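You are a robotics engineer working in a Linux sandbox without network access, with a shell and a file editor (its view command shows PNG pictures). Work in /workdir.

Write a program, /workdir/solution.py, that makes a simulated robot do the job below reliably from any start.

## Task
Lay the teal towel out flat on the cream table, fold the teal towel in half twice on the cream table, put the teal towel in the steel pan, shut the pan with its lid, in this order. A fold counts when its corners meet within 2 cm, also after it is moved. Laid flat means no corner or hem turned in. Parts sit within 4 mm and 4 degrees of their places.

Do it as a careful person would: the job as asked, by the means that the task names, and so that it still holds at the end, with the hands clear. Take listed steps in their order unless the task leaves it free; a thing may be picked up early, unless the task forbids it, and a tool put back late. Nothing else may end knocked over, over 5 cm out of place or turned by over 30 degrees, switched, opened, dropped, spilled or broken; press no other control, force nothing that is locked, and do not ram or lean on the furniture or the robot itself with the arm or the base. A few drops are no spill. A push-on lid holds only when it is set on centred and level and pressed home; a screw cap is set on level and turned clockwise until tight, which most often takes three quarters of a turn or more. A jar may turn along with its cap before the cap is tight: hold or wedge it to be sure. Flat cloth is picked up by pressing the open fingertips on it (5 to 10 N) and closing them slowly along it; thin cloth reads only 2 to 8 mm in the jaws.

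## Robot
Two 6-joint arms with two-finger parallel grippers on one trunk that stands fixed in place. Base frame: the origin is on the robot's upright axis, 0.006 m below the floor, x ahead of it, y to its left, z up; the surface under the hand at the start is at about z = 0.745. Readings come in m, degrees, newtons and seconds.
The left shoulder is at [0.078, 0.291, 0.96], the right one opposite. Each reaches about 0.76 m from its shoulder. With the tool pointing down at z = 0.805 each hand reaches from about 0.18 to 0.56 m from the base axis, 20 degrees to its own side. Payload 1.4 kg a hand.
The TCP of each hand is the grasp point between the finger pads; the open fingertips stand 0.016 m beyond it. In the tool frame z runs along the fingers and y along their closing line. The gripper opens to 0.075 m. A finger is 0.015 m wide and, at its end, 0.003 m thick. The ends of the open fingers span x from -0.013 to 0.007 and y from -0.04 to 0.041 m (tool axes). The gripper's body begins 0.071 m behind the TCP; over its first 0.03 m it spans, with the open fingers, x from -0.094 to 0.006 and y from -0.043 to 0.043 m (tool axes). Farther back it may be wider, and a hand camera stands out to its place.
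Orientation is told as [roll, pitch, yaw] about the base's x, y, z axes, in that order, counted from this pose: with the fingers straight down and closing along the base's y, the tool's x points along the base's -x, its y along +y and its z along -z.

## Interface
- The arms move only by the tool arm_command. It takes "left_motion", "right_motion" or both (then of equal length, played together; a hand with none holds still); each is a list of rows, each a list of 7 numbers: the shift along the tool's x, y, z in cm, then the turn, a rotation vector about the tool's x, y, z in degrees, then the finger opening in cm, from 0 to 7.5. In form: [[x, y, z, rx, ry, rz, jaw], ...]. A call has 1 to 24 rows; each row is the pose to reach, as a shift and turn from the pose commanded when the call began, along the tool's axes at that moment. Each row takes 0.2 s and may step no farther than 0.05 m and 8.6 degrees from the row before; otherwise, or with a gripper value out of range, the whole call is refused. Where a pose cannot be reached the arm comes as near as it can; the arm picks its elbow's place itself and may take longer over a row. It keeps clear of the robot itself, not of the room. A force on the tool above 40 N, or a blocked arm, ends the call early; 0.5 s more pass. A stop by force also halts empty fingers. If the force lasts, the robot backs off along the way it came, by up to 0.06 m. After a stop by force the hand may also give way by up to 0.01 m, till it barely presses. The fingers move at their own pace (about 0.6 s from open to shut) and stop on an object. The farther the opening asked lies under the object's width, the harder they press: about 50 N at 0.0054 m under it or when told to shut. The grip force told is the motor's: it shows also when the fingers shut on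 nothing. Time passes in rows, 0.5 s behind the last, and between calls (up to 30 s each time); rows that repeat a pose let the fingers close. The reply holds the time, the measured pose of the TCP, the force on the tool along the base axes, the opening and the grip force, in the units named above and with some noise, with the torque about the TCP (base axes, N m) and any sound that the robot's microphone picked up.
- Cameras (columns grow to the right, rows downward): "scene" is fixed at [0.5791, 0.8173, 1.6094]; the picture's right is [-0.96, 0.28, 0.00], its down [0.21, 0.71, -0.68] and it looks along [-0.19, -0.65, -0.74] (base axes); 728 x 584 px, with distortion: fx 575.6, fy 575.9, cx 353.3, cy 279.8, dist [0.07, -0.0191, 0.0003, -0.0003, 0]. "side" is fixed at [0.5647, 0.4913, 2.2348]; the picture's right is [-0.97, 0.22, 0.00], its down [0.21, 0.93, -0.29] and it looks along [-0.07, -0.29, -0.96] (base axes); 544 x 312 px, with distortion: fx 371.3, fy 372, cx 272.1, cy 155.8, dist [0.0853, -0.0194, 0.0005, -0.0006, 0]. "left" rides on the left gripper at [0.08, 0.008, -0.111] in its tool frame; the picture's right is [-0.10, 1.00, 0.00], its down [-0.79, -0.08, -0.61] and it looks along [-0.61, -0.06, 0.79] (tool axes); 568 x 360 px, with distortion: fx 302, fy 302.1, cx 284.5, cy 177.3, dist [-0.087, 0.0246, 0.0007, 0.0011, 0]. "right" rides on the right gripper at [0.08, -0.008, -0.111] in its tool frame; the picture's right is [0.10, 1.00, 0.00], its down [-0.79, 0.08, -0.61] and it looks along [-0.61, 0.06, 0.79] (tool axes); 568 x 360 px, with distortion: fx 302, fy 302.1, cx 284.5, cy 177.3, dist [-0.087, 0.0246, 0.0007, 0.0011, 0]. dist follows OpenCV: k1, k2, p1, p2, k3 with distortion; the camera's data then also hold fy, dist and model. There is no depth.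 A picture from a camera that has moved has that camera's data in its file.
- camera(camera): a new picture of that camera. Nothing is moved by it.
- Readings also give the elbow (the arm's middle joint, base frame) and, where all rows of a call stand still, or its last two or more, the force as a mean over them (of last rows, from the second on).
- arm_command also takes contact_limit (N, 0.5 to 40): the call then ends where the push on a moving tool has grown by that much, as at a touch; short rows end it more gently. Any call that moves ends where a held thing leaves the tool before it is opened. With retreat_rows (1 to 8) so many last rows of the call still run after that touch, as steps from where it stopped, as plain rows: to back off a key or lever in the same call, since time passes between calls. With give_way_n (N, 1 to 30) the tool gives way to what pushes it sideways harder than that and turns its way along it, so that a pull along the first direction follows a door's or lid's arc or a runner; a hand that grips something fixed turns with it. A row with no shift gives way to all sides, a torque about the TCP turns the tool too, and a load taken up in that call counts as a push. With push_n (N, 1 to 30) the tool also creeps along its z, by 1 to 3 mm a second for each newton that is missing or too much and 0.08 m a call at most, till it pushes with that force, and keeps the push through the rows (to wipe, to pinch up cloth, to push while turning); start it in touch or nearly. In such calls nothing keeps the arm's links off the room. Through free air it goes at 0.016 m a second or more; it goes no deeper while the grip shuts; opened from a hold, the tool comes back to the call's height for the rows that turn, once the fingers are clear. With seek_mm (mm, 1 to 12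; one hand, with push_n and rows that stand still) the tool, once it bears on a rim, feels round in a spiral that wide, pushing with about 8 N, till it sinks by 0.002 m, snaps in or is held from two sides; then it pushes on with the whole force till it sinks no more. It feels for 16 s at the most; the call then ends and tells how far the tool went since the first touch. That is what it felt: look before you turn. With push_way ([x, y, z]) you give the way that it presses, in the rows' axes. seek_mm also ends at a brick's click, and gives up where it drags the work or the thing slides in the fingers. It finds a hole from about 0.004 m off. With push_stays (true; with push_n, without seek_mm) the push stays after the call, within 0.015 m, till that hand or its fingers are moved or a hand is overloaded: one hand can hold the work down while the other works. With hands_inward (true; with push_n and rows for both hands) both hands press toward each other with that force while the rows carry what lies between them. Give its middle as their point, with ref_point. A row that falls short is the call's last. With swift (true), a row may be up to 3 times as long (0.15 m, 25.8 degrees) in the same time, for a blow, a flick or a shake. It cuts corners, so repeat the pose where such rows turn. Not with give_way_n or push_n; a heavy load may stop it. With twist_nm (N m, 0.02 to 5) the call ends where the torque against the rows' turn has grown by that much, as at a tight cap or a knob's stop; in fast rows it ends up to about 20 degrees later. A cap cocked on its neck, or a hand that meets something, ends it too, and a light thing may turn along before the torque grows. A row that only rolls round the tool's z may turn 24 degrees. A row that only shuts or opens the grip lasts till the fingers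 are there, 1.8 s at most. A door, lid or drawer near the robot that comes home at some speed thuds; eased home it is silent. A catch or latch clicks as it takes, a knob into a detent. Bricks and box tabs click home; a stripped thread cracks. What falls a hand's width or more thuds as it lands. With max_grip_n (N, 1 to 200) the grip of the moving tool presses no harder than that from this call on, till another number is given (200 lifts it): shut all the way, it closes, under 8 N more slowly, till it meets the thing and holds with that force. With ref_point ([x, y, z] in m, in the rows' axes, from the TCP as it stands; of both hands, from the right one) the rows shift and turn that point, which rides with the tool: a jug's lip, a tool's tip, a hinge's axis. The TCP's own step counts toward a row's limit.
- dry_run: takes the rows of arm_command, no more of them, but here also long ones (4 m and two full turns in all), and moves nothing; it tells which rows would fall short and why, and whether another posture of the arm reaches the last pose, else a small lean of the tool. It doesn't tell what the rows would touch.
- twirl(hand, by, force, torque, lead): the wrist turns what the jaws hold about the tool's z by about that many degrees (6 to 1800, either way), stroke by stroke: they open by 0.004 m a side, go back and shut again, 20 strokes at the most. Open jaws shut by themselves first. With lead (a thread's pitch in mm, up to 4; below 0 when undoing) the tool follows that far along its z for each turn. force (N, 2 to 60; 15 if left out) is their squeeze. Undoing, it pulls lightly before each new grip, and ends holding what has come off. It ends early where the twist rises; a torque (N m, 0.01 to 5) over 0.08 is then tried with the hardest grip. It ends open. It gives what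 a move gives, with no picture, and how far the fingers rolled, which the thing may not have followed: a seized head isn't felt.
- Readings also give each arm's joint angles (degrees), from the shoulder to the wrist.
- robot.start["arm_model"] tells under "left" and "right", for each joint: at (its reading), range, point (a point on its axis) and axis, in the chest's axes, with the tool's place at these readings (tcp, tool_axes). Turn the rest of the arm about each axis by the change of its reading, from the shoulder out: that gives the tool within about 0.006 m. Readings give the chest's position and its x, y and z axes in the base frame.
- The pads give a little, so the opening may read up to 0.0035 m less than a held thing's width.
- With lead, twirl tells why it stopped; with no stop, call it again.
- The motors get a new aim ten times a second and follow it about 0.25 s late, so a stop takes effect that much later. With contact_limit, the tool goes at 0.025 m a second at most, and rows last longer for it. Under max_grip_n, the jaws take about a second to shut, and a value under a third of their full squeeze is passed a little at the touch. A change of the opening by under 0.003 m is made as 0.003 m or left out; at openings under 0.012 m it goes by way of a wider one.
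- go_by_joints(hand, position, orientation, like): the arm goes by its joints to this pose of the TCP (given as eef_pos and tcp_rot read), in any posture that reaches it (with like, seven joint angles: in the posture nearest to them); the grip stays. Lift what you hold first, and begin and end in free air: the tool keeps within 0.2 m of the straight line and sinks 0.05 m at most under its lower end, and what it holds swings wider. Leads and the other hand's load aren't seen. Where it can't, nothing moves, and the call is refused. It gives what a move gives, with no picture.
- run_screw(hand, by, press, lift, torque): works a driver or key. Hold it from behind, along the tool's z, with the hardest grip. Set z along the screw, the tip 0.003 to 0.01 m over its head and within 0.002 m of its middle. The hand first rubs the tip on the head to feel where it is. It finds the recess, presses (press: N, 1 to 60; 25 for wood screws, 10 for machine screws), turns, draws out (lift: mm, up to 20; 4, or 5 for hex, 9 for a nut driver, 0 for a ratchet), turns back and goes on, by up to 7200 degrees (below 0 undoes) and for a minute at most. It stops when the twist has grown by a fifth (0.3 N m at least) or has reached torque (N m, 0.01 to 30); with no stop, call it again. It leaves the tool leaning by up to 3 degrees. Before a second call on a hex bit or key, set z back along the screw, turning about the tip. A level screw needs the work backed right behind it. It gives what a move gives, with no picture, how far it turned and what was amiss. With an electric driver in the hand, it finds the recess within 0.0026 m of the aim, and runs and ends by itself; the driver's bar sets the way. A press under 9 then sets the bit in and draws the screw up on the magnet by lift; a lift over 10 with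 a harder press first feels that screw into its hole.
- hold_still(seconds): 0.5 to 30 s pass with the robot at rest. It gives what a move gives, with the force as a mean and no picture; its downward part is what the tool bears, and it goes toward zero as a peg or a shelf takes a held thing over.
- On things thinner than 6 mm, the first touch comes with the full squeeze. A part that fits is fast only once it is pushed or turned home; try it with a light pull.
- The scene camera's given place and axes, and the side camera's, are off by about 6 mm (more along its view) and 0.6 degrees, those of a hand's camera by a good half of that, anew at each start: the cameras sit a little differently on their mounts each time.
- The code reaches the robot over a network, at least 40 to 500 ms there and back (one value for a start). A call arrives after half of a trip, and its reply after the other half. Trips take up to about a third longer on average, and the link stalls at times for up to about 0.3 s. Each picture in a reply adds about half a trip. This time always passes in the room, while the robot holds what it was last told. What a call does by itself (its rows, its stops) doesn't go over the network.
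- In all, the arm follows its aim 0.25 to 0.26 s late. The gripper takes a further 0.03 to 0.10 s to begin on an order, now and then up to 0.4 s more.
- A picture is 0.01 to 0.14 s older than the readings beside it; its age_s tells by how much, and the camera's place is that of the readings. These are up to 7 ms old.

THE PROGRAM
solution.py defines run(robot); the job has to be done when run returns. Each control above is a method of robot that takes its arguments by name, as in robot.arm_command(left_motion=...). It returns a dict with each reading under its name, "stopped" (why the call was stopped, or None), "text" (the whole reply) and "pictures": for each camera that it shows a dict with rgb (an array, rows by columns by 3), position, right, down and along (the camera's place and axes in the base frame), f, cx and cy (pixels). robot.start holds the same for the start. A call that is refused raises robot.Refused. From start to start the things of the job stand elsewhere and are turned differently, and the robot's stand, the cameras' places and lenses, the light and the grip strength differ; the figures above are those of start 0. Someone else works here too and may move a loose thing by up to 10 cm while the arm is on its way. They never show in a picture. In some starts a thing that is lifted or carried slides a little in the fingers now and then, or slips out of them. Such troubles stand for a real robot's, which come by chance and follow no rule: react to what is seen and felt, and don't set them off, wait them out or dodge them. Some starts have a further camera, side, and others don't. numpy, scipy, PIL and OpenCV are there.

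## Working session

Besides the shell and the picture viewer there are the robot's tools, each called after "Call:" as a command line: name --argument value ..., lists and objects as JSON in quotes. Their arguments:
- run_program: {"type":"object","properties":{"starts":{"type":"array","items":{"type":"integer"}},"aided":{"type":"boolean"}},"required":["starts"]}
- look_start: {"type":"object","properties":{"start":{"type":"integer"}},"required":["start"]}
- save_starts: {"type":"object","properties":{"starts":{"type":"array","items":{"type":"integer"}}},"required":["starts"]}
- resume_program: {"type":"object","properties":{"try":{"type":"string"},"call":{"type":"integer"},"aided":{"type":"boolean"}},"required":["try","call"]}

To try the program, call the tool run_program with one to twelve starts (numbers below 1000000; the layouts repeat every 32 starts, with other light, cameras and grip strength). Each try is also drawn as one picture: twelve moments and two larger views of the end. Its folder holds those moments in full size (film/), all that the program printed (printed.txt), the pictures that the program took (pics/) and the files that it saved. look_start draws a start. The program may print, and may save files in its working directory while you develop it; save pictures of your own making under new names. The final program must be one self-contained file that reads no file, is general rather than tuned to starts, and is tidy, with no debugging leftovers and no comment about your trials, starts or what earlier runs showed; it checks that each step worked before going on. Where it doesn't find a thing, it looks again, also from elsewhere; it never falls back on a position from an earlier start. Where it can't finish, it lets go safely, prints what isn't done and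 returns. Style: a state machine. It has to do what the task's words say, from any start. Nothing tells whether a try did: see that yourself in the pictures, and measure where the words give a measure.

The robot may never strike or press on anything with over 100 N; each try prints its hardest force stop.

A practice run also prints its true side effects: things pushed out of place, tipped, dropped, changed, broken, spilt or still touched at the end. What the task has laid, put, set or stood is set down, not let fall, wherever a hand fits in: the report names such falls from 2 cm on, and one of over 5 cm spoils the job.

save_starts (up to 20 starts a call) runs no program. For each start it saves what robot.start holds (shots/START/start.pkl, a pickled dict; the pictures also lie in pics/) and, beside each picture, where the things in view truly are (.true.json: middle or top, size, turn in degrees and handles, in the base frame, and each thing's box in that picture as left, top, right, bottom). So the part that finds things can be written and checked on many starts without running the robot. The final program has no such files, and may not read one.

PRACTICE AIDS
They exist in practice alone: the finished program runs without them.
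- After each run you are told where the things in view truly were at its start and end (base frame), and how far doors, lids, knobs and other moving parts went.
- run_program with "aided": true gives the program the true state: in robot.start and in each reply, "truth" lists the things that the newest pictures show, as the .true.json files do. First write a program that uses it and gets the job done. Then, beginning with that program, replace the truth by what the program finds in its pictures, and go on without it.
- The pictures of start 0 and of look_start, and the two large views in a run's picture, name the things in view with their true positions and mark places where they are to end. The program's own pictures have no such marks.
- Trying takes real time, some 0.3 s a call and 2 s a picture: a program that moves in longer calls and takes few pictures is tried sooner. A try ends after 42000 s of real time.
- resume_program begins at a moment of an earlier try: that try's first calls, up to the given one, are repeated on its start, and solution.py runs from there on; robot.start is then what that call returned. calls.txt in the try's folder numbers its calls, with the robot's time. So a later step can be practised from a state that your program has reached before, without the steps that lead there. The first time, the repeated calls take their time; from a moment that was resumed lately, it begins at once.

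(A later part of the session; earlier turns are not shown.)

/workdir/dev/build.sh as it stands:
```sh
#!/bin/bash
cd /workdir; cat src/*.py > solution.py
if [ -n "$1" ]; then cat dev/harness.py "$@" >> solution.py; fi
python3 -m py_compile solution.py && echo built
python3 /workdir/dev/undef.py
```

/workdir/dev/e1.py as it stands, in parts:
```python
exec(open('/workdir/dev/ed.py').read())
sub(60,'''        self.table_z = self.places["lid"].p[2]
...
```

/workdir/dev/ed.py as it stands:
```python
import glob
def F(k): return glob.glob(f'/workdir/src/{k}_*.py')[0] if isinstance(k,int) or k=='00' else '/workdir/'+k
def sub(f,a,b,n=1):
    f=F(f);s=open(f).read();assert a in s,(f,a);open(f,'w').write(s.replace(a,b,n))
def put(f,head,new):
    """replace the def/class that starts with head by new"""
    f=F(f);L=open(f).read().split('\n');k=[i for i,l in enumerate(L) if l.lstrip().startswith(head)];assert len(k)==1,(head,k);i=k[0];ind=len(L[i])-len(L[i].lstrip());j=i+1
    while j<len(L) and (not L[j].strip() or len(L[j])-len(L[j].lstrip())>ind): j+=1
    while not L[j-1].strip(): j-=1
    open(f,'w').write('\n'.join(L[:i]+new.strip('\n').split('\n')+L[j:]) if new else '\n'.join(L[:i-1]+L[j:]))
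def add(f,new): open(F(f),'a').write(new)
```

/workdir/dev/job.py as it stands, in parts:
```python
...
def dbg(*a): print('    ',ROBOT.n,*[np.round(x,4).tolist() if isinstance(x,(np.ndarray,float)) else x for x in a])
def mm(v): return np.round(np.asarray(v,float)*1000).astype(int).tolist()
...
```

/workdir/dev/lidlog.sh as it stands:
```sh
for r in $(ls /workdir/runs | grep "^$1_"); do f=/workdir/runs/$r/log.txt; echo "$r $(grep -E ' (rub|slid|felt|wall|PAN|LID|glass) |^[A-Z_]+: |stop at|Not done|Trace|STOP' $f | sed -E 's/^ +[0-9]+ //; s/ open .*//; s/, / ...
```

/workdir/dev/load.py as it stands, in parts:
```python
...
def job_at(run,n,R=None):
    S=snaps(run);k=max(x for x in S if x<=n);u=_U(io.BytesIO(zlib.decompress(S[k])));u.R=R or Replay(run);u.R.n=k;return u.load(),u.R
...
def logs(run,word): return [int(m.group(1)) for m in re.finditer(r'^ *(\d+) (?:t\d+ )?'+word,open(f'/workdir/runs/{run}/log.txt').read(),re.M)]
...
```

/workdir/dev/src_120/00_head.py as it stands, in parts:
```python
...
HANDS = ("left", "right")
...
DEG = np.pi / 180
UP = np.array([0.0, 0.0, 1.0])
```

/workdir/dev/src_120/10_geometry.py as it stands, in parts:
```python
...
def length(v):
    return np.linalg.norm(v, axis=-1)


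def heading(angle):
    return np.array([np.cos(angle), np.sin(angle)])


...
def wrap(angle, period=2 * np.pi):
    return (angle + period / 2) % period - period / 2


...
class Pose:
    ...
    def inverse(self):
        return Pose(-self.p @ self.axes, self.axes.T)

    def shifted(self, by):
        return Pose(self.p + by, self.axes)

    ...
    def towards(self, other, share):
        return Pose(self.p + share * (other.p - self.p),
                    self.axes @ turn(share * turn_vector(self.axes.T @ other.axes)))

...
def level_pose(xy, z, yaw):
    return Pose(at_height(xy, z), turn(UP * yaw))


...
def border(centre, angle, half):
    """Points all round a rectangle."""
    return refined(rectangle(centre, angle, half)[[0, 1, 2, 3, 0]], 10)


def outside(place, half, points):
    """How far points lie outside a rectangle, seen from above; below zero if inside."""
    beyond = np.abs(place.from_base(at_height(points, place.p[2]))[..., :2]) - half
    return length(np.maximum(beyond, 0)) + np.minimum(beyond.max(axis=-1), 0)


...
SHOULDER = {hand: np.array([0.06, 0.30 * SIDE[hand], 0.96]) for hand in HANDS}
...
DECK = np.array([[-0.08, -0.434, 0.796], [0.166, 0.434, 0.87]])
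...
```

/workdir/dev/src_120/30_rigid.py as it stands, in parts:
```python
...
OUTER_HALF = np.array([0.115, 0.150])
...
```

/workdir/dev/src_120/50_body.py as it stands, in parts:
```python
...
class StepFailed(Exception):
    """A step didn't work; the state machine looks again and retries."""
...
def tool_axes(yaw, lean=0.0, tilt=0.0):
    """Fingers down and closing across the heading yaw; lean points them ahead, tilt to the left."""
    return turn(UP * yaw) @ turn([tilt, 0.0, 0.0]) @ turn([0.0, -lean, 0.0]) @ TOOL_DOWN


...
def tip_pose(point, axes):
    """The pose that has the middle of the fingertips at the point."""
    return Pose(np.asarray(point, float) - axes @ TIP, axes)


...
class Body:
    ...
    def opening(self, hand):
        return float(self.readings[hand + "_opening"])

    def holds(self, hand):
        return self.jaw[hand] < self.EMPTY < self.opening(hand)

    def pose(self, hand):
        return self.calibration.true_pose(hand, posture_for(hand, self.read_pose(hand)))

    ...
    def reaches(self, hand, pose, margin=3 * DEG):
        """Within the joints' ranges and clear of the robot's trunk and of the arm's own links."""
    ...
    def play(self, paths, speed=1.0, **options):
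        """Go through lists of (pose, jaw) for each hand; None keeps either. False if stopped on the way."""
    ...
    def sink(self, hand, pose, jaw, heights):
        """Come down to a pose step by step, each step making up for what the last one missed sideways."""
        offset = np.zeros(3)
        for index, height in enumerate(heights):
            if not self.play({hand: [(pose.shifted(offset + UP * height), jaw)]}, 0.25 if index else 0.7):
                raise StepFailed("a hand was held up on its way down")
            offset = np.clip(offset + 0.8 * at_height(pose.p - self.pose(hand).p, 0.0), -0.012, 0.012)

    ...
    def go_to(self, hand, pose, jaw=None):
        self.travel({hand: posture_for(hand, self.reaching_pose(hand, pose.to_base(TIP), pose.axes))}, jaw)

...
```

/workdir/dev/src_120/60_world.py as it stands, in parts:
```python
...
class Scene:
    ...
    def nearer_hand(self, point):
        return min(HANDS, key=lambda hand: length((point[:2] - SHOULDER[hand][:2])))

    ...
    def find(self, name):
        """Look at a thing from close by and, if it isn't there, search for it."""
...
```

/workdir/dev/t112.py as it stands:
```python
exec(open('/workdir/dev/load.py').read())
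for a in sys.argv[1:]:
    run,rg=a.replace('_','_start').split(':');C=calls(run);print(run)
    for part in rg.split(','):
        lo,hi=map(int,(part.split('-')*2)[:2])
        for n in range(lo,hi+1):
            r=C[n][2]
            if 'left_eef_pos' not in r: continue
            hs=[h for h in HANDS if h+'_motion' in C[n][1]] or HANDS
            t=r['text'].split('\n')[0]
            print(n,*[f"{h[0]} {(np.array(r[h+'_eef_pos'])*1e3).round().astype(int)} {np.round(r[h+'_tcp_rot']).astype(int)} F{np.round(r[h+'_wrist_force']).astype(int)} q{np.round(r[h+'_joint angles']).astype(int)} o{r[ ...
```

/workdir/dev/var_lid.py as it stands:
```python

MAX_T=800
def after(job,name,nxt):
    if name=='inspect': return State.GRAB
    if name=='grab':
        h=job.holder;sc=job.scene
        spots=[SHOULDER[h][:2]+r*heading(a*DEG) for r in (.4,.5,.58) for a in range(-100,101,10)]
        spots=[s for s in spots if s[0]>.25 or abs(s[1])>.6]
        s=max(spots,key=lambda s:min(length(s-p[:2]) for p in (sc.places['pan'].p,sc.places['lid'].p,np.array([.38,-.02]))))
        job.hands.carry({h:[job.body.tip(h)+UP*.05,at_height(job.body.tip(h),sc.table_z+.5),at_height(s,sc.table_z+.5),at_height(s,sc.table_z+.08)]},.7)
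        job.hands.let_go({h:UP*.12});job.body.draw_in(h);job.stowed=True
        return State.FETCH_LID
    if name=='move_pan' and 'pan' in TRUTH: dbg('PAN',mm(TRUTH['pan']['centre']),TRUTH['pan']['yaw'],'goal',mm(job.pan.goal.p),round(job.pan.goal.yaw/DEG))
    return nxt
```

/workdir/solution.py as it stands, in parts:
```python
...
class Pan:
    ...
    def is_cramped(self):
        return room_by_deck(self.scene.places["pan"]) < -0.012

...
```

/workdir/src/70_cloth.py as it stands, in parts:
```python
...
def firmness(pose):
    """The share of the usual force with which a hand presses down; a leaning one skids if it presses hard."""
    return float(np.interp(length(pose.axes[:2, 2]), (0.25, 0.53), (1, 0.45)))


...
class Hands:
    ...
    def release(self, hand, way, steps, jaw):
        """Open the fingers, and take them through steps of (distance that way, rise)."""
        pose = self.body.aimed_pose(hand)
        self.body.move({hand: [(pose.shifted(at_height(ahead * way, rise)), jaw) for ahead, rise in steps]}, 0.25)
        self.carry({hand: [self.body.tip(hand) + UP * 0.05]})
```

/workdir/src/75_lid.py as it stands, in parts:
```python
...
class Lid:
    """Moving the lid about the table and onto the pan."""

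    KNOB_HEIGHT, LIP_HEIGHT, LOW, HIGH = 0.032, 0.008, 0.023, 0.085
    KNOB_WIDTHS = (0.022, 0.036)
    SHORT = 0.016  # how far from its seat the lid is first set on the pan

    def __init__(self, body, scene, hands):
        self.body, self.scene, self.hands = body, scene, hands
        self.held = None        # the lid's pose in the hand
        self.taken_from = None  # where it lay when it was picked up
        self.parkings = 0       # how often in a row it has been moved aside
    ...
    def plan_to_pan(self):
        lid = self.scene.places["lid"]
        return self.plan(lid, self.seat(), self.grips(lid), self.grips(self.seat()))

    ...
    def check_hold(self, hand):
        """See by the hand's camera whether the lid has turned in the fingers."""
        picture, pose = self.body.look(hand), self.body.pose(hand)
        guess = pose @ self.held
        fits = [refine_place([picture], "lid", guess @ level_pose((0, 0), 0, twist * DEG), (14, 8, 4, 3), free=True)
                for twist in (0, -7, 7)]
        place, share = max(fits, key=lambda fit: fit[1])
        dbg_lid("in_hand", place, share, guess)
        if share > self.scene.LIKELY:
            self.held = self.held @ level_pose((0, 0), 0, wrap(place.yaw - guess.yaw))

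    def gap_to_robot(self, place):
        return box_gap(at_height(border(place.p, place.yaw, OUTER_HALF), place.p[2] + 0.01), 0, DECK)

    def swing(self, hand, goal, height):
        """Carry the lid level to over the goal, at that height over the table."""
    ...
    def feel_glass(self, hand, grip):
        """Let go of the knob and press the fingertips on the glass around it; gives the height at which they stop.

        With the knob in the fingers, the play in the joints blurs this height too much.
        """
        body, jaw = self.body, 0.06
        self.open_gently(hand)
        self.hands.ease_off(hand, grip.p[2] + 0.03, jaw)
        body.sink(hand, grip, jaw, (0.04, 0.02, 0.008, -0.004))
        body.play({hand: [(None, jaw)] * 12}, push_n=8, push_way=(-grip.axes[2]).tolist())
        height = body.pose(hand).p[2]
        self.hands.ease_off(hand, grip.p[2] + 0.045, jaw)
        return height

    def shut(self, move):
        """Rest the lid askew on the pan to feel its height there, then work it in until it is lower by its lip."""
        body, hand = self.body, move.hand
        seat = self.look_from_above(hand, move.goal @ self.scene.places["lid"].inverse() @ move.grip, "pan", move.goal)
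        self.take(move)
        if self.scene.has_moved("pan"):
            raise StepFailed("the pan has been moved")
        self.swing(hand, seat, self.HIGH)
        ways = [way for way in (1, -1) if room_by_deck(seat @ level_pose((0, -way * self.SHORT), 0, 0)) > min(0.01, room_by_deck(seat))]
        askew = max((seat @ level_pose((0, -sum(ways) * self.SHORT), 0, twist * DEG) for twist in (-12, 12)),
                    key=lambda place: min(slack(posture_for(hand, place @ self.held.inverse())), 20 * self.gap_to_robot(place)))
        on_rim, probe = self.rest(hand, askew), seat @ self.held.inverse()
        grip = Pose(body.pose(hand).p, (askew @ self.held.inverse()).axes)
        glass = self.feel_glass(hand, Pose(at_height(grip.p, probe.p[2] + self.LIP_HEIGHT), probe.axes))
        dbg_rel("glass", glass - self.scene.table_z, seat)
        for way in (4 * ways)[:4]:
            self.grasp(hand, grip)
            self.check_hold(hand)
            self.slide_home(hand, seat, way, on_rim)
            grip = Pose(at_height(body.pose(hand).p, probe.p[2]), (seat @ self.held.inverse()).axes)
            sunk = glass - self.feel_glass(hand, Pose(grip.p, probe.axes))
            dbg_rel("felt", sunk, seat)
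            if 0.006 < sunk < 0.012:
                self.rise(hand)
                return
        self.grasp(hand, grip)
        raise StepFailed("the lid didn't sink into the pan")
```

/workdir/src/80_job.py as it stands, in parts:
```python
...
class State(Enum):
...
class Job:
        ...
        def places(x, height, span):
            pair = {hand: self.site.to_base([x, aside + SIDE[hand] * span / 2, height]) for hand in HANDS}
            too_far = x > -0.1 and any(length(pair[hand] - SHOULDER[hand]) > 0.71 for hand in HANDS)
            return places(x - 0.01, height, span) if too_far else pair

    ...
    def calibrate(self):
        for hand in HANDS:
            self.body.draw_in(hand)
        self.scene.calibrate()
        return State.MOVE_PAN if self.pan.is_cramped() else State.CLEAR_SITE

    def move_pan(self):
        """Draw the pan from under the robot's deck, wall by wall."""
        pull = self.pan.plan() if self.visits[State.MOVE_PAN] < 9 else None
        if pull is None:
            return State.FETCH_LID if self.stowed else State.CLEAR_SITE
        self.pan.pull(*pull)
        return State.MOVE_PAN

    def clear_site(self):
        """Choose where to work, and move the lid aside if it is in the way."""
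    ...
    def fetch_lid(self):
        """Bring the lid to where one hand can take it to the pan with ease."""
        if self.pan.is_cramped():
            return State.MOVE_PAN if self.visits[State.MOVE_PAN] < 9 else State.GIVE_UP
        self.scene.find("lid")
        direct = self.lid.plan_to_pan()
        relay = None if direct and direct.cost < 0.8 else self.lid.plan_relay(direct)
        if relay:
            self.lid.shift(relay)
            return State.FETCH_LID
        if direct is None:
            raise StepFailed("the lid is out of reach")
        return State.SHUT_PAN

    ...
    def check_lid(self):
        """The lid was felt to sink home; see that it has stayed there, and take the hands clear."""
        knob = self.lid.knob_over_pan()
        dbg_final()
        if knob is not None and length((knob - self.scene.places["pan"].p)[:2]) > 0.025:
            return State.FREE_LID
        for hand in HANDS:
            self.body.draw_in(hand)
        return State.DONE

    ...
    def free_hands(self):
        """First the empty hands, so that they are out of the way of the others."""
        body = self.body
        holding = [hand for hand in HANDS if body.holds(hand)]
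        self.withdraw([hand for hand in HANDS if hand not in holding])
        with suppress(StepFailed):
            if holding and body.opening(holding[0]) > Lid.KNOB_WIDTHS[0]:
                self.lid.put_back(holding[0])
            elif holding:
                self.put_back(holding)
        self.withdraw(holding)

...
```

View /workdir/dev/t.png

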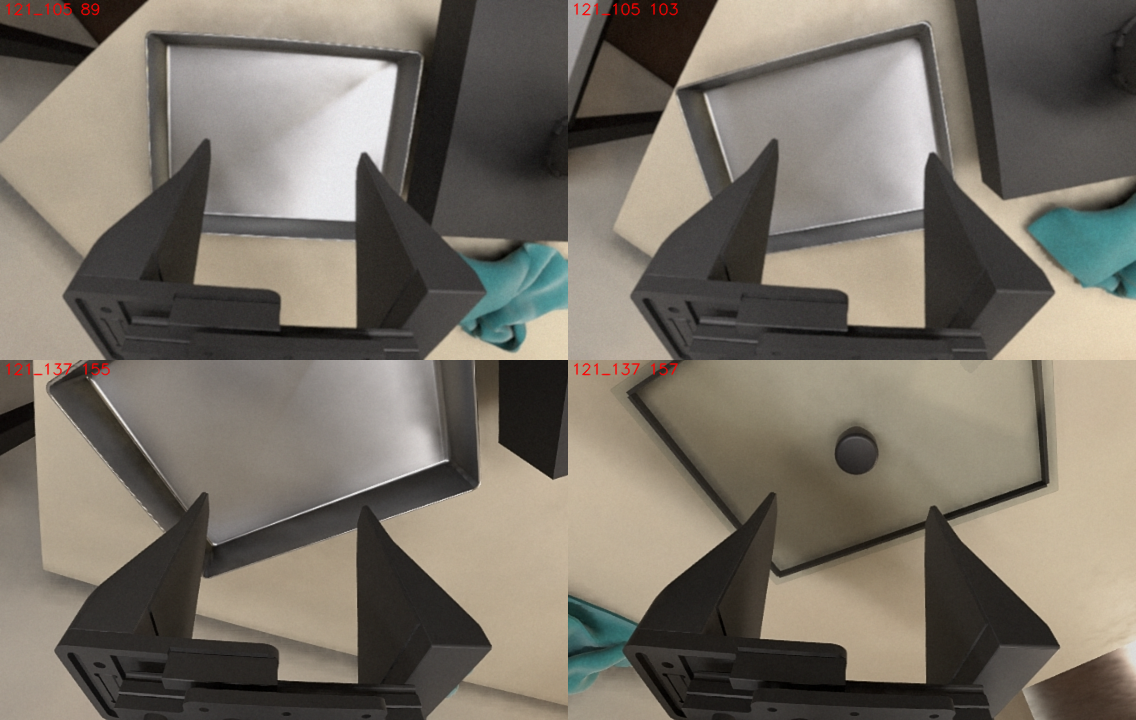

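```bash
cd /workdir && cat > src/74_pan.py <<'E'


# ---------------------------------------------------------------- handling the pan

def room_by_deck(place):
    """How far the rim of the pan or the lid is from the robot's deck, seen from above; below zero if under it."""
    deck = level_pose(DECK.mean(axis=0), 0, 0)
    return outside(deck, np.ptp(DECK, axis=0)[:2] / 2, border(place.p, place.yaw, OUTER_HALF)).min()


class Pan:
    """Drawing the pan a little way if its lid can't be set on where it stands."""

    MOST_SHIFT, MOST_TWIST, MOST_PULLS = 0.04, 24 * DEG, 3
    FAR = 0.58  # from the nearer shoulder
    WALL_SPOTS = ([level_pose((x, y), 0.038, np.pi / 2) for x in (-0.1115, 0.1115) for y in (-0.11, -0.06, 0, 0.06, 0.11)]
                  + [level_pose((x, y), 0.038, 0) for x in (-0.075, 0, 0.075) for y in (-0.1465, 0.1465)])

    def __init__(self, body, scene, hands):
        self.body, self.scene, self.hands = body, scene, hands
        self.goal = None
        self.pulls = 0

    def distance(self, place):
        return length((place.p - SHOULDER[self.scene.nearer_hand(place.p)])[:2])

    def is_under_deck(self):
        return room_by_deck(self.scene.places["pan"]) < -0.012

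    def wants_pull(self):
        pan = self.scene.places["pan"]
        if self.pulls >= self.MOST_PULLS or self.goal and length(pan.p - self.goal.p) < 0.018:
            return False
        return self.is_under_deck() or self.distance(pan) > self.FAR

    def choose_goal(self, pan):
        def cost(place):
            return (max(0.0, 0.025 - room_by_deck(place)) + max(0.0, self.distance(place) - self.FAR + self.MOST_SHIFT)
                    + 0.1 * length(place.p - pan.p) + 0.01 * abs(wrap(place.yaw - pan.yaw)))

        moves = itertools.product(np.linspace(0, self.MOST_SHIFT, 4), np.arange(0, 360, 15) * DEG, np.linspace(-1, 1, 13))
        return min((level_pose(pan.p[:2] + way * heading(angle), pan.p[2], pan.yaw + share * self.MOST_TWIST)
                    for way, angle, share in moves), key=cost)

    def plan(self, hand, pan):
        """The grip on the bit of wall that has the longest way to go, and where that ends."""
        pan = level_pose(pan.p, pan.p[2], self.goal.yaw + wrap(pan.yaw - self.goal.yaw, np.pi))
        pulls = [[tip_pose((place @ spot).p, tool_axes((place @ spot).yaw + flip)) for place in (pan, self.goal)]
                 for spot in self.WALL_SPOTS for flip in (0, np.pi)]
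        pulls = [ends for ends in pulls if all(self.body.reaches(hand, pose.shifted(UP * rise)) for pose in ends for rise in (0, 0.05))]
        if not pulls:
            raise StepFailed("the pan is out of reach")
        return max(pulls, key=lambda ends: length(ends[1].p - ends[0].p) - 0.01 * length(ends[0].p - SHOULDER[hand]))

    def pull(self):
        body, pan, jaw = self.body, self.scene.places["pan"], 0.03
        hand = self.scene.nearer_hand(pan.p)
        self.goal, self.pulls = self.goal or self.choose_goal(pan), self.pulls + 1
        start, end = self.plan(hand, pan)
        body.go_to(hand, start.shifted(0.07 * UP), jaw)
        body.sink(hand, start, jaw, (0.05, 0.035, 0.015, 0.0))
        body.play({hand: [(None, 0.012), (None, 0.0), (None, 0.0)]}, max_grip_n=50)
        dbg("wall", body.opening(hand), mm(start.p), mm(end.p - start.p))
        if body.holds(hand) and body.play({hand: [(start.towards(end, share), None) for share in np.linspace(0.05, 1, 20)]}):
            if length(body.pose(hand).p - end.p) < 0.025:
                body.sink(hand, end, None, (0.0, 0.0, 0.0))
                self.scene.places["pan"] = self.goal
        body.play({hand: [(body.pose(hand), None)]}, 0.3)
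        self.hands.release(hand, np.zeros(2), ((0, 0), (0, 0), (0, 0.05)), jaw)
E
cat > /tmp/e.py <<'E'
exec(open('/workdir/dev/ed.py').read())
sub(80,"return State.MOVE_PAN if self.pan.is_cramped() else State.CLEAR_SITE","return State.MOVE_PAN if self.pan.wants_pull() else State.CLEAR_SITE")
put(80,'def move_pan(','''
    def move_pan(self):
        """Draw the pan from under the robot's deck, or in from the limit of the arm's reach."""
        self.scene.find("pan")
        if self.pan.wants_pull():
            self.pan.pull()
            return State.MOVE_PAN
        return State.FETCH_LID if self.stowed else State.CLEAR_SITE
''')
sub(80,'''        if self.pan.is_cramped():
            return State.MOVE_PAN if self.visits[State.MOVE_PAN] < 9 else State.GIVE_UP
''','''        if self.pan.wants_pull():
            return State.MOVE_PAN
        if self.pan.is_under_deck():
            return State.GIVE_UP
''')
sub(80,'''[:2]) > 0.025:
            return State.FREE_LID''','''[:2]) > 0.06:
            return State.FREE_LID''')
sub(80,'''        holding = [hand for hand in HANDS if body.holds(hand)]
''','''        holding = [hand for hand in HANDS if body.holds(hand) and self.failures[-1:] != [State.MOVE_PAN]]
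''')
sub(75,"0.032, 0.008, 0.023, 0.085","0.032, 0.008, 0.023, 0.103")
sub(75,"        if share > self.scene.LIKELY:\n            self.held","        if share > self.scene.LIKELY and length((place.p - guess.p)[:2]) < 0.015:\n            self.held")
sub(75,"(4 * ways)[:4]","(2 * ways)[:2]")
sub(75,"push_n=8, push_way","push_n=8 * firmness(grip), push_way")
E
python3 /tmp/e.py; dev/build.sh dev/var_lid.py dev/job.py; python3 dev/t112.py 121_73:36-50 | cut -c1-120; grep -n "wall" runs/121_start73/log.txt | head -1
```

```text
built
undefined set() set() unused {'VARIANT'}
121_start73
36 l [ 133  500 1019] [ 0 -6 70] F[0 1 0] q[-70  -8   0 102  80  90   0] o75 r [ 520 -123  898] [-22 -15  83] F[3 2 0] q
38 l [ 133  500 1019] [ 0 -6 70] F[0 1 1] q[-70  -8   0 102  80  90   0] o75 r [ 114 -581  965] [-4 34 39] F[-2  1  0] q
40 l [ 133  500 1019] [ 0 -6 70] F[2 2 1] q[-70  -8   0 102  80  90   0] o75 r [ -83 -541  879] [ -3 -26 -19] F[3 1 0] q
42 r [  70 -569 1010] [-6 22 -5] F[-2  1 -2] q[-66   4   0 100  81 112 -61] o75 
44 r [ 225 -616  868] [  0  -5 -68] F[-1 -1  0] q[-63  28   0  95  52  91   6] o30 
45 r [ 229 -618  846] [  0  -5 -68] F[ 0 -2  2] q[-62  30   0  97  48  91   6] o30 
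46 r [ 229 -617  831] [  0  -5 -68] F[ 0 -1  1] q[-62  31   0  99  45  91   6] o30 
47 r [ 229 -617  810] [  0  -5 -68] F[ 0 -1  2] q[-62  33   0 101  40  91   6] o30 
48 r [ 229 -616  795] [  0  -5 -68] F[1 0 1] q[-62  35   0 102  38  91   6] o30 
49 r [ 229 -615  793] [  0  -5 -69] F[-1  1  0] q[-62  35   0 103  38  91   7] o3 
50 r [ 217 -626  794] [  4  12 -76] F[ 7 20  3] q[-68  50   0  79  62  85   8] o6 
5:     49 wall 0.0029 [238, -595, 791] [-34, -96, 0]
```

Call:
run_program --starts '[205,14,9,105,137,73,20]' --aided true

```text
start 205: the program ran to its end; ended at 357 s after 201 calls; force stops 0; side effects: none; picture: runs/122_start205/film.png
truly, at the start (base frame, m): teal towel middle [0.353, 0.217, 0.761], its own corners [[0.412, 0.307, 0.744], [0.4, 0.16, 0.749], [0.417, 0.211, 0.787], [0.212, 0.268, 0.741]], 26% lying open; cream table top [0.456, 0.194, 0.738], turned -58.0 degrees; steel pan top [0.645, -0.089, 0.742], turned 147.0 degrees; steel pan middle [0.645, -0.089, 0.768], turned 147.0 degrees; clear pan lid middle [0.207, 0.462, 0.758], turned 24.0 degrees
truly, at the end (base frame, m): teal towel middle [0.614, 0.453, 0.77], its own corners [[0.586, 0.561, 0.757], [0.599, 0.528, 0.741], [0.717, 0.394, 0.741], [0.621, 0.5, 0.755]], 19% lying open; cream table top [0.456, 0.194, 0.738], turned -58.0 degrees; steel pan top [0.619, -0.104, 0.742], turned 146.0 degrees; steel pan middle [0.619, -0.104, 0.768], turned 146.0 degrees; clear pan lid middle [0.621, -0.104, 0.81], turned 146.0 degrees

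start 14: the program ran to its end; ended at 327 s after 197 calls; force stops 0; side effects: face towel on the floor; picture: runs/122_start14/film.png
truly, at the start (base frame, m): teal towel middle [0.532, 0.026, 0.765], its own corners [[0.613, 0.097, 0.749], [0.549, -0.054, 0.746], [0.578, 0.008, 0.802], [0.413, 0.112, 0.746]], 26% lying open; cream table top [0.637, 0.024, 0.743], turned -87.0 degrees; steel pan top [0.669, -0.333, 0.747], turned 59.0 degrees; steel pan middle [0.669, -0.333, 0.773], turned 59.0 degrees; clear pan lid middle [0.563, 0.357, 0.763], turned -147.0 degrees
truly, at the end (base frame, m): teal towel middle [0.022, 0.871, 0.021], its own corners [[0.036, 1.034, 0.006], [-0.057, 0.847, 0.006], [-0.087, 0.95, 0.039], [0.001, 0.957, 0.035]], 32% lying open; cream table top [0.637, 0.024, 0.743], turned -87.0 degrees; steel pan top [0.632, -0.328, 0.747], turned 59.0 degrees; steel pan middle [0.632, -0.328, 0.773], turned 59.0 degrees; clear pan lid middle [0.634, -0.328, 0.815], turned -121.0 degrees

start 9: the program ran to its end; ended at 818 s after 426 calls; force stops 1, the hardest at 59 N; side effects: towel lid is still touched; picture: runs/122_start9/film.png
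truly, at the start (base frame, m): teal towel middle [0.303, -0.24, 0.755], its own corners [[0.405, -0.224, 0.735], [0.269, -0.318, 0.735], [0.343, -0.305, 0.768], [0.249, -0.098, 0.735]], 25% lying open; cream table top [0.392, -0.294, 0.732], turned -138.0 degrees; steel pan top [0.095, -0.549, 0.736], turned -156.0 degrees; steel pan middle [0.095, -0.549, 0.762], turned -156.0 degrees; clear pan lid middle [0.614, 0.031, 0.752], turned 129.0 degrees
truly, at the end (base frame, m): teal towel middle [0.579, -0.511, 0.763], its own corners [[0.621, -0.46, 0.801], [0.675, -0.468, 0.735], [0.517, -0.522, 0.735], [0.556, -0.441, 0.735]], 20% lying open; cream table top [0.392, -0.294, 0.732], turned -138.0 degrees; steel pan top [0.088, -0.592, 0.736], turned -178.0 degrees; steel pan middle [0.088, -0.592, 0.762], turned -178.0 degrees; clear pan lid middle [0.264, -0.236, 0.819], turned 164.0 degrees

start 105: the program ran to its end; ended at 400 s after 222 calls; force stops 0; side effects: none; picture: runs/122_start105/film.png
truly, at the start (base frame, m): teal towel middle [0.303, -0.24, 0.758], its own corners [[0.405, -0.224, 0.739], [0.269, -0.318, 0.738], [0.343, -0.305, 0.772], [0.249, -0.098, 0.739]], 25% lying open; cream table top [0.392, -0.294, 0.736], turned -138.0 degrees; steel pan top [0.095, -0.549, 0.74], turned -156.0 degrees; steel pan middle [0.095, -0.549, 0.766], turned -156.0 degrees; clear pan lid middle [0.614, 0.031, 0.756], turned 129.0 degrees
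truly, at the end (base frame, m): teal towel middle [0.563, -0.515, 0.768], its own corners [[0.618, -0.414, 0.758], [0.627, -0.48, 0.739], [0.537, -0.603, 0.743], [0.605, -0.507, 0.777]], 19% lying open; cream table top [0.392, -0.294, 0.736], turned -138.0 degrees; steel pan top [0.088, -0.59, 0.74], turned -179.0 degrees; steel pan middle [0.088, -0.59, 0.766], turned -179.0 degrees; clear pan lid middle [0.089, -0.592, 0.808], turned -179.0 degrees

start 137: the program ran to its end; ended at 788 s after 349 calls; force stops 7, the hardest at 44 N; side effects: towel lid is still touched; picture: runs/122_start137/film.png
truly, at the start (base frame, m): teal towel middle [0.303, -0.24, 0.755], its own corners [[0.405, -0.224, 0.735], [0.269, -0.318, 0.735], [0.343, -0.305, 0.768], [0.249, -0.098, 0.735]], 25% lying open; cream table top [0.392, -0.294, 0.732], turned -138.0 degrees; steel pan top [0.095, -0.549, 0.736], turned -156.0 degrees; steel pan middle [0.095, -0.549, 0.762], turned -156.0 degrees; clear pan lid middle [0.614, 0.031, 0.752], turned 129.0 degrees
truly, at the end (base frame, m): teal towel middle [0.553, -0.514, 0.765], its own corners [[0.65, -0.479, 0.743], [0.618, -0.518, 0.735], [0.499, -0.579, 0.768], [0.598, -0.478, 0.768]], 18% lying open; cream table top [0.392, -0.294, 0.732], turned -138.0 degrees; steel pan top [0.096, -0.592, 0.736], turned -178.0 degrees; steel pan middle [0.096, -0.592, 0.762], turned -178.0 degrees; clear pan lid middle [0.253, -0.26, 0.823], turned -90.0 degrees

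start 73: the program ran to its end; ended at 258 s after 134 calls; force stops 0; side effects: none; picture: runs/122_start73/film.png
truly, at the start (base frame, m): teal towel middle [0.303, -0.24, 0.761], its own corners [[0.405, -0.224, 0.742], [0.269, -0.318, 0.742], [0.343, -0.305, 0.775], [0.249, -0.098, 0.742]], 25% lying open; cream table top [0.392, -0.294, 0.739], turned -138.0 degrees; steel pan top [0.095, -0.549, 0.743], turned -156.0 degrees; steel pan middle [0.095, -0.549, 0.769], turned -156.0 degrees; clear pan lid middle [0.614, 0.031, 0.759], turned 129.0 degrees
truly, at the end (base frame, m): teal towel middle [0.568, -0.498, 0.77], its own corners [[0.633, -0.427, 0.742], [0.686, -0.518, 0.741], [0.506, -0.509, 0.742], [0.6, -0.455, 0.742]], 18% lying open; cream table top [0.392, -0.294, 0.739], turned -138.0 degrees; steel pan top [0.086, -0.547, 0.743], turned -159.0 degrees; steel pan middle [0.086, -0.547, 0.769], turned -159.0 degrees; clear pan lid middle [0.641, 0.177, 0.759], turned -134.0 degrees

start 20: the program ran to its end; ended at 361 s after 182 calls; force stops 0; side effects: face towel on the floor; picture: runs/122_start20/film.png
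truly, at the start (base frame, m): teal towel middle [0.373, 0.063, 0.757], its own corners [[0.44, 0.149, 0.74], [0.406, -0.012, 0.737], [0.422, 0.055, 0.793], [0.24, 0.125, 0.738]], 26% lying open; cream table top [0.477, 0.082, 0.735], turned -76.0 degrees; steel pan top [0.567, -0.218, 0.739], turned -179.0 degrees; steel pan middle [0.567, -0.218, 0.765], turned -179.0 degrees; clear pan lid middle [0.321, 0.413, 0.755], turned 166.0 degrees
truly, at the end (base frame, m): teal towel middle [-0.043, 0.85, 0.02], its own corners [[0.057, 0.885, 0.017], [0.033, 0.966, 0.001], [-0.08, 0.846, -0.003], [-0.094, 0.932, 0.022]], 21% lying open; cream table top [0.477, 0.082, 0.735], turned -76.0 degrees; steel pan top [0.565, -0.213, 0.739], turned -178.0 degrees; steel pan middle [0.565, -0.213, 0.765], turned -178.0 degrees; clear pan lid middle [0.566, -0.211, 0.807], turned 2.0 degrees
```

```bash
cd /workdir; N=$(ls runs | tail -1 | cut -c1-3); bash dev/lidlog.sh $N
```

```text
122_start105 wall .28 [235,-595,791] [-34,-95,0]|PAN [93,-592,766] -178.0|PAN [93,-592,766] -178.0|SHUT_PAN: the fingers missed the lid's knob|glass 0.0875 [-2,-18,50] -11|rub [0,0] .26 [-1,-23,46] -1|rub [0,0] .3 [0,-22,46] 0|rub [0,0] .3 [1,-22,46] 0|rub [0,0] .31 [1,-22,46] 0|slid .78 [1,1,42] 0|felt .84 [1,-2,42] 0|LID [1,-2,42] 0.0 tilt 0|
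122_start137 wall .29 [240,-598,787] [-33,-95,0]|PAN [91,-593,762] -177.0|PAN [91,-593,762] -177.0|glass 0.0878 [0,19,50] -12|rub [0,0] .29 [1,24,47] 0|rub [0,-8] .34 [1,18,46] -1|slid .83 [2,-2,42] 0|felt .82 [2,1,42] 0|LID [-2,-1,42] 0.0 tilt 0|   STOP 204 row 22 (right hand): the held thing left the too|FREE_LID: something slipped out of the fingers|FETCH_LID: the lid wasn't found|   STOP 246 row 2 (right hand): the force on the tool passed|FETCH_LID: a hand was held up on its way down|   STOP 261 row 2 (right hand): the force on the tool passed|FETCH_LID: a hand was held up on its way down|   STOP 276 row 2 (right hand): the force on the tool passed|FETCH_LID: a hand was held up on its way down|   STOP 291 row 2 (right hand): the force on the tool passed|FETCH_LID: a hand was held up on its way down|   STOP 306 row 2 (right hand): the force on the tool passed|FETCH_LID: a hand was held up on its way down|   STOP 321 row 2 (right hand): the force on the tool passed|FETCH_LID: a hand was held up on its way down|   STOP 336 row 2 (right hand): the force on the tool passed|FETCH_LID: a hand was held up on its way down|Not done: fold it again; put it in the pan; shut the pan|
122_start14 wall .29 [502,-326,798] [-40,0,0]|PAN [629,-328,773] 58.0|PAN [629,-328,773] 58.0|glass 0.0864 [1,6,50] -10|rub [0,0] .01 [6,-23,51] 0|rub [0,16] .42 [1,-13,47] 0|slid .86 [2,1,42] 0|felt .8 [1,-2,42] 0|LID [2,0,42] 0.0 tilt 0|
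122_start20 glass 0.0873 [-6,-3,50] -9|rub [0,0] .33 [1,-18,46] 0|slid .79 [1,2,42] 0|felt .79 [1,2,42] 0|LID [1,2,42] 0.0 tilt 0|
122_start205 wall .27 [499,-169,793] [-39,-10,0]|PAN [610,-102,768] 147.0|PAN [610,-102,768] 147.0|glass 0.0878 [-3,4,50] -14|rub [0,0] .58 [-1,-26,47] 0|slid .96 [0,1,42] 0|felt .8 [-2,-1,42] 0|LID [2,0,42] 0.0 tilt 0|
122_start73 wall .29 [238,-595,793] [-33,-95,0]|PAN [89,-548,769] -158.0|wall .29 [228,-600,793] [-24,-90,0]|PAN [87,-547,769] -159.0|wall .29 [226,-601,793] [-22,-89,0]|PAN [86,-547,769] -159.0|PAN [86,-547,769] -159.0|Not done: fold it again; put it in the pan; shut the pan|
122_start9 wall .29 [238,-595,787] [-34,-95,0]|PAN [88,-592,762] -178.0|PAN [88,-592,762] -178.0|glass 0.0869 [9,-22,50] -62|rub [0,0] -.22 [10,-24,50] -50|rub [0,0] -.35 [7,-26,50] -47|SHUT_PAN: the lid slipped out of the fingers|   STOP 190 row 24 (right hand): the force on the tool passe|FREE_LID: an arm was held up|FETCH_LID: the lid is out of reach|FETCH_LID: the lid or the pan wasn't found|SHUT_PAN: the lid or the pan wasn't found|FETCH_LID: the lid or the pan wasn't found|FETCH_LID: the lid or the pan wasn't found|FETCH_LID: the lid or the pan wasn't found|FETCH_LID: the lid or the pan wasn't found|FETCH_LID: the lid or the pan wasn't found|426 stop at recover|
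```

```bash
cd /workdir; grep -A14 "t[0-9]* CHECK_LID" runs/122_start137/log.txt | head -16 | cut -c1-150; echo; grep -A9 "t[0-9]* SHUT_PAN" runs/122_start9/log.txt | head -10 | cut -c1-150; grep -n "def find_knob" -A32 src/30_rigid.py
```

```text
178 t377 CHECK_LID 
     186 knob 0.4188 [0.0284, -0.8303, 0.7878]
     186 LID [-2, -1, 42] 0.0 tilt 0 open 0.18 [[650, -479, 10], [618, -518, 2], [499, -579, 35], [598, -478, 35]]
186 t392 FREE_LID 
     188 locate right False 0.00 moved 0 lid err [263, 511, -51] 0.5
     196 knob 0.4002 [0.0964, -0.5923, 0.8028]
   STOP 204 row 22 (right hand): the held thing left the tool
   FAILED at 204 guide:1523 < carry:1506 < take_off:2060 < free_lid:2693
FREE_LID: something slipped out of the fingers
204 t446 RECOVER [0.0]
210 t460 FREE_LID 
     212 locate right True 0.63 moved 232 lid err [-30, -6, -70] 1.0
212 t465 FETCH_LID 
     214 locate right False 0.45 moved 0 lid err [-30, -6, -70] 1.0
     215 locate right False 0.45 moved 0 lid err [-30, -6, -70] 1.0

119 t235 SHUT_PAN 
     122 locate right True 0.89 moved 5 pan err [-4, 5, 1] 0.1
     124 locate right True 0.98 moved 3 pan err [-2, 3, 1] 0.2
     126 locate right True 1.00 moved 2 lid err [-3, 4, 1] -0.6
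     148 glass 0.0869 [9, -22, 50] -62 t0
     154 in_hand lid err [22, -28, 63] 44.2 tilt 29.0/0 share 0.60 z 125 guess lid err [-14, 9, 12] 50.5
     162 rub [0, 0] -0.0022 [10, -24, 50] -50 t0
     164 rub [0, 0] -0.0035 [7, -26, 50] -47 t0
   FAILED at 166 bear_down:2070 < slide_home:2093 < shut:2137 < shut_pan:2675
SHUT_PAN: the lid slipped out of the fingers
200:def find_knob(pictures, centre, heights):
201-    """The top of the lid's knob, near the centre and at one of these heights; None if the pictures agree on none."""
202-    grid, best = plan_grid(centre, 0, 0.24, 0.002), (0.28, None)
203-    for z in heights:
204-        _, top, _, (column, row) = cv2.minMaxLoc(np.mean([knob_scores(p, at_height(grid, z)) for p in pictures], axis=0))
205-        if top > best[0]:
206-            best = (top, at_height(grid[row, column], z))
207-    dbg("knob", *best)
208-    return best[1]
```

```bash
cd /workdir && grep -n "def knob_scores" -A18 src/30_rigid.py; python3 dev/t112.py 122_9:130-137 | cut -c1-100; cat > /tmp/t.py <<'E'
exec(open('/workdir/dev/load.py').read())
for run,n in (('122_start9',119),('122_start137',None),('122_start105',None),('121_start137',150),('121_start9',None)):
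    n=n or logs(run,'SHUT_PAN')[-1]
    job,R=job_at(run,n);L=job.lid;mv=L.plan_to_pan();lid=job.scene.places['lid']
    L.held=mv.grip.inverse()@lid
    got={}
    job.body.aimed_pose=lambda h:mv.grip.shifted(UP*L.LOW)
    L.hands.guide=lambda p,s:got.update(p)
    L.swing(mv.hand,mv.goal,L.HIGH)
    print(run,n,np.round(lid.p,3),round(lid.yaw/DEG),'gap',round(L.gap_to_robot(lid.shifted(UP*.1)),3),[(*np.round((p@L.held).p[:2]*1000).astype(int).tolist(),round((p@L.held).yaw/DEG),round(L.gap_to_robot(p@L.held)*1000)) for p in got[mv.hand]])
E
python3 /tmp/t.py; python3 dev/show.py 2 568 122_137:178-186
```

```text
189:def knob_scores(picture, points):
190-    """For a level grid of 2 mm cells: by how much a disc of the knob's size is darker and greyer than all sides of it."""
191-    vividness = np.log(picture.smooth.max(axis=2) + 8) + np.clip(picture.tealness, 0, 1)
192-    plan = sample(np.where(picture.hidden, np.nan, vividness), picture.project(points), np.nan)
193-    patches = ndimage.uniform_filter(np.nan_to_num(plan, nan=5.5), 5)
194-    around = np.min([np.roll(patches, np.round(14 * heading(angle)).astype(int), (0, 1))
195-                     for angle in np.arange(0, 360, 20) * DEG], axis=0)
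196-    inside = cv2.filter2D(np.nan_to_num(plan, nan=5.5), -1, disc(7) / disc(7).sum())
197-    return np.where(np.isnan(plan), 0.1, np.tanh(np.maximum(around - inside, 0)))
198-
199-
200-def find_knob(pictures, centre, heights):
201-    """The top of the lid's knob, near the centre and at one of these heights; None if the pictures agree on none."""
202-    grid, best = plan_grid(centre, 0, 0.24, 0.002), (0.28, None)
203-    for z in heights:
204-        _, top, _, (column, row) = cv2.minMaxLoc(np.mean([knob_scores(p, at_height(grid, z)) for p in pictures], axis=0))
205-        if top > best[0]:
206-            best = (top, at_height(grid[row, column], z))
207-    dbg("knob", *best)
122_start9
130 r [354 -71 770] [  4  -4 -15] F[0 0 1] q[ 33  38   0 105  32  90  48] o65 
131 r [354 -70 769] [  4  -4 -15] F[2 0 1] q[ 33  38   0 105  32  90  48] o31 
132 r [348 -74 781] [  3  -3 -15] F[ 0  0 -3] q[ 33  36   0 104  36  90  48] o31 
134 r [ 300 -443  873] [ -1  -5 -15] F[-2  2 -3] q[-29  11   0 117  47  89 -14] o31 
135 r [  82 -627  871] [ -4  -6 -17] F[ 2 -3 -1] q[-81  15   0 113  46  87 -64] o29 
136 r [  63 -619  844] [ -3  -1 -25] F[ 0  4 -2] q[-82  20   0 114  44  91 -57] o29 
137 r [  65 -626  838] [ -4  -1 -26] F[-1  3 -1] q[-82  21   0 113  42  91 -56] o29 
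122_start9 119 [ 0.355 -0.081  0.733] 3 gap 0.068 [(355, -81, 3, 68), (331, -126, 2, 44), (307, -172, 2, 20), (302, -211, 2, 14), (308, -255, 2, 21), (304, -314, 2, 18), (304, -391, 2, 17), (303, -496, 2, 16), (264, -596, 2, 15), (179, -596, 2, 12), (127, -598, 2, 13), (92, -605, 2, 19)]
122_start137 109 [ 0.354 -0.083  0.733] -177 gap 0.066 [(354, -83, -177, 66), (330, -129, -177, 42), (306, -175, -177, 18), (301, -215, -177, 13), (308, -259, -177, 20), (304, -319, -177, 17), (304, -396, -177, 16), (302, -502, -177, 14), (258, -593, -177, 13), (180, -600, -177, 17), (128, -603, -177, 17), (92, -600, -177, 13)]
122_start105 136 [ 0.315 -0.119  0.737] 1 gap 0.032 [(315, -119, 1, 32), (303, -156, 1, 20), (301, -191, 1, 17), (300, -233, 1, 17), (301, -284, 1, 17), (299, -350, 1, 14), (302, -438, 1, 17), (298, -555, 2, 13), (225, -599, 2, 17), (158, -596, 2, 13), (117, -603, 2, 18), (86, -607, 2, 20)]
121_start137 150 [ 0.354 -0.08   0.733] 16 gap 0.037 [(354, -80, 16, 37), (331, -127, 15, 16), (325, -164, 13, 13), (330, -203, 12, 21), (319, -256, 10, 13), (316, -319, 9, 13), (315, -399, 8, 15), (312, -508, 6, 15), (261, -592, 5, 17), (183, -601, 4, 19), (131, -604, 2, 19), (95, -602, 1, 17)]
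121_start9 169 [ 0.352 -0.068  0.733] 17 gap 0.033 [(352, -68, 17, 33), (328, -115, 15, 12), (331, -147, 14, 18), (328, -190, 12, 17), (326, -241, 11, 19), (324, -306, 10, 20), (315, -386, 8, 14), (314, -496, 7, 16), (269, -592, 5, 17), (183, -594, 4, 12), (131, -598, 2, 13), (96, -607, 1, 22)]
```

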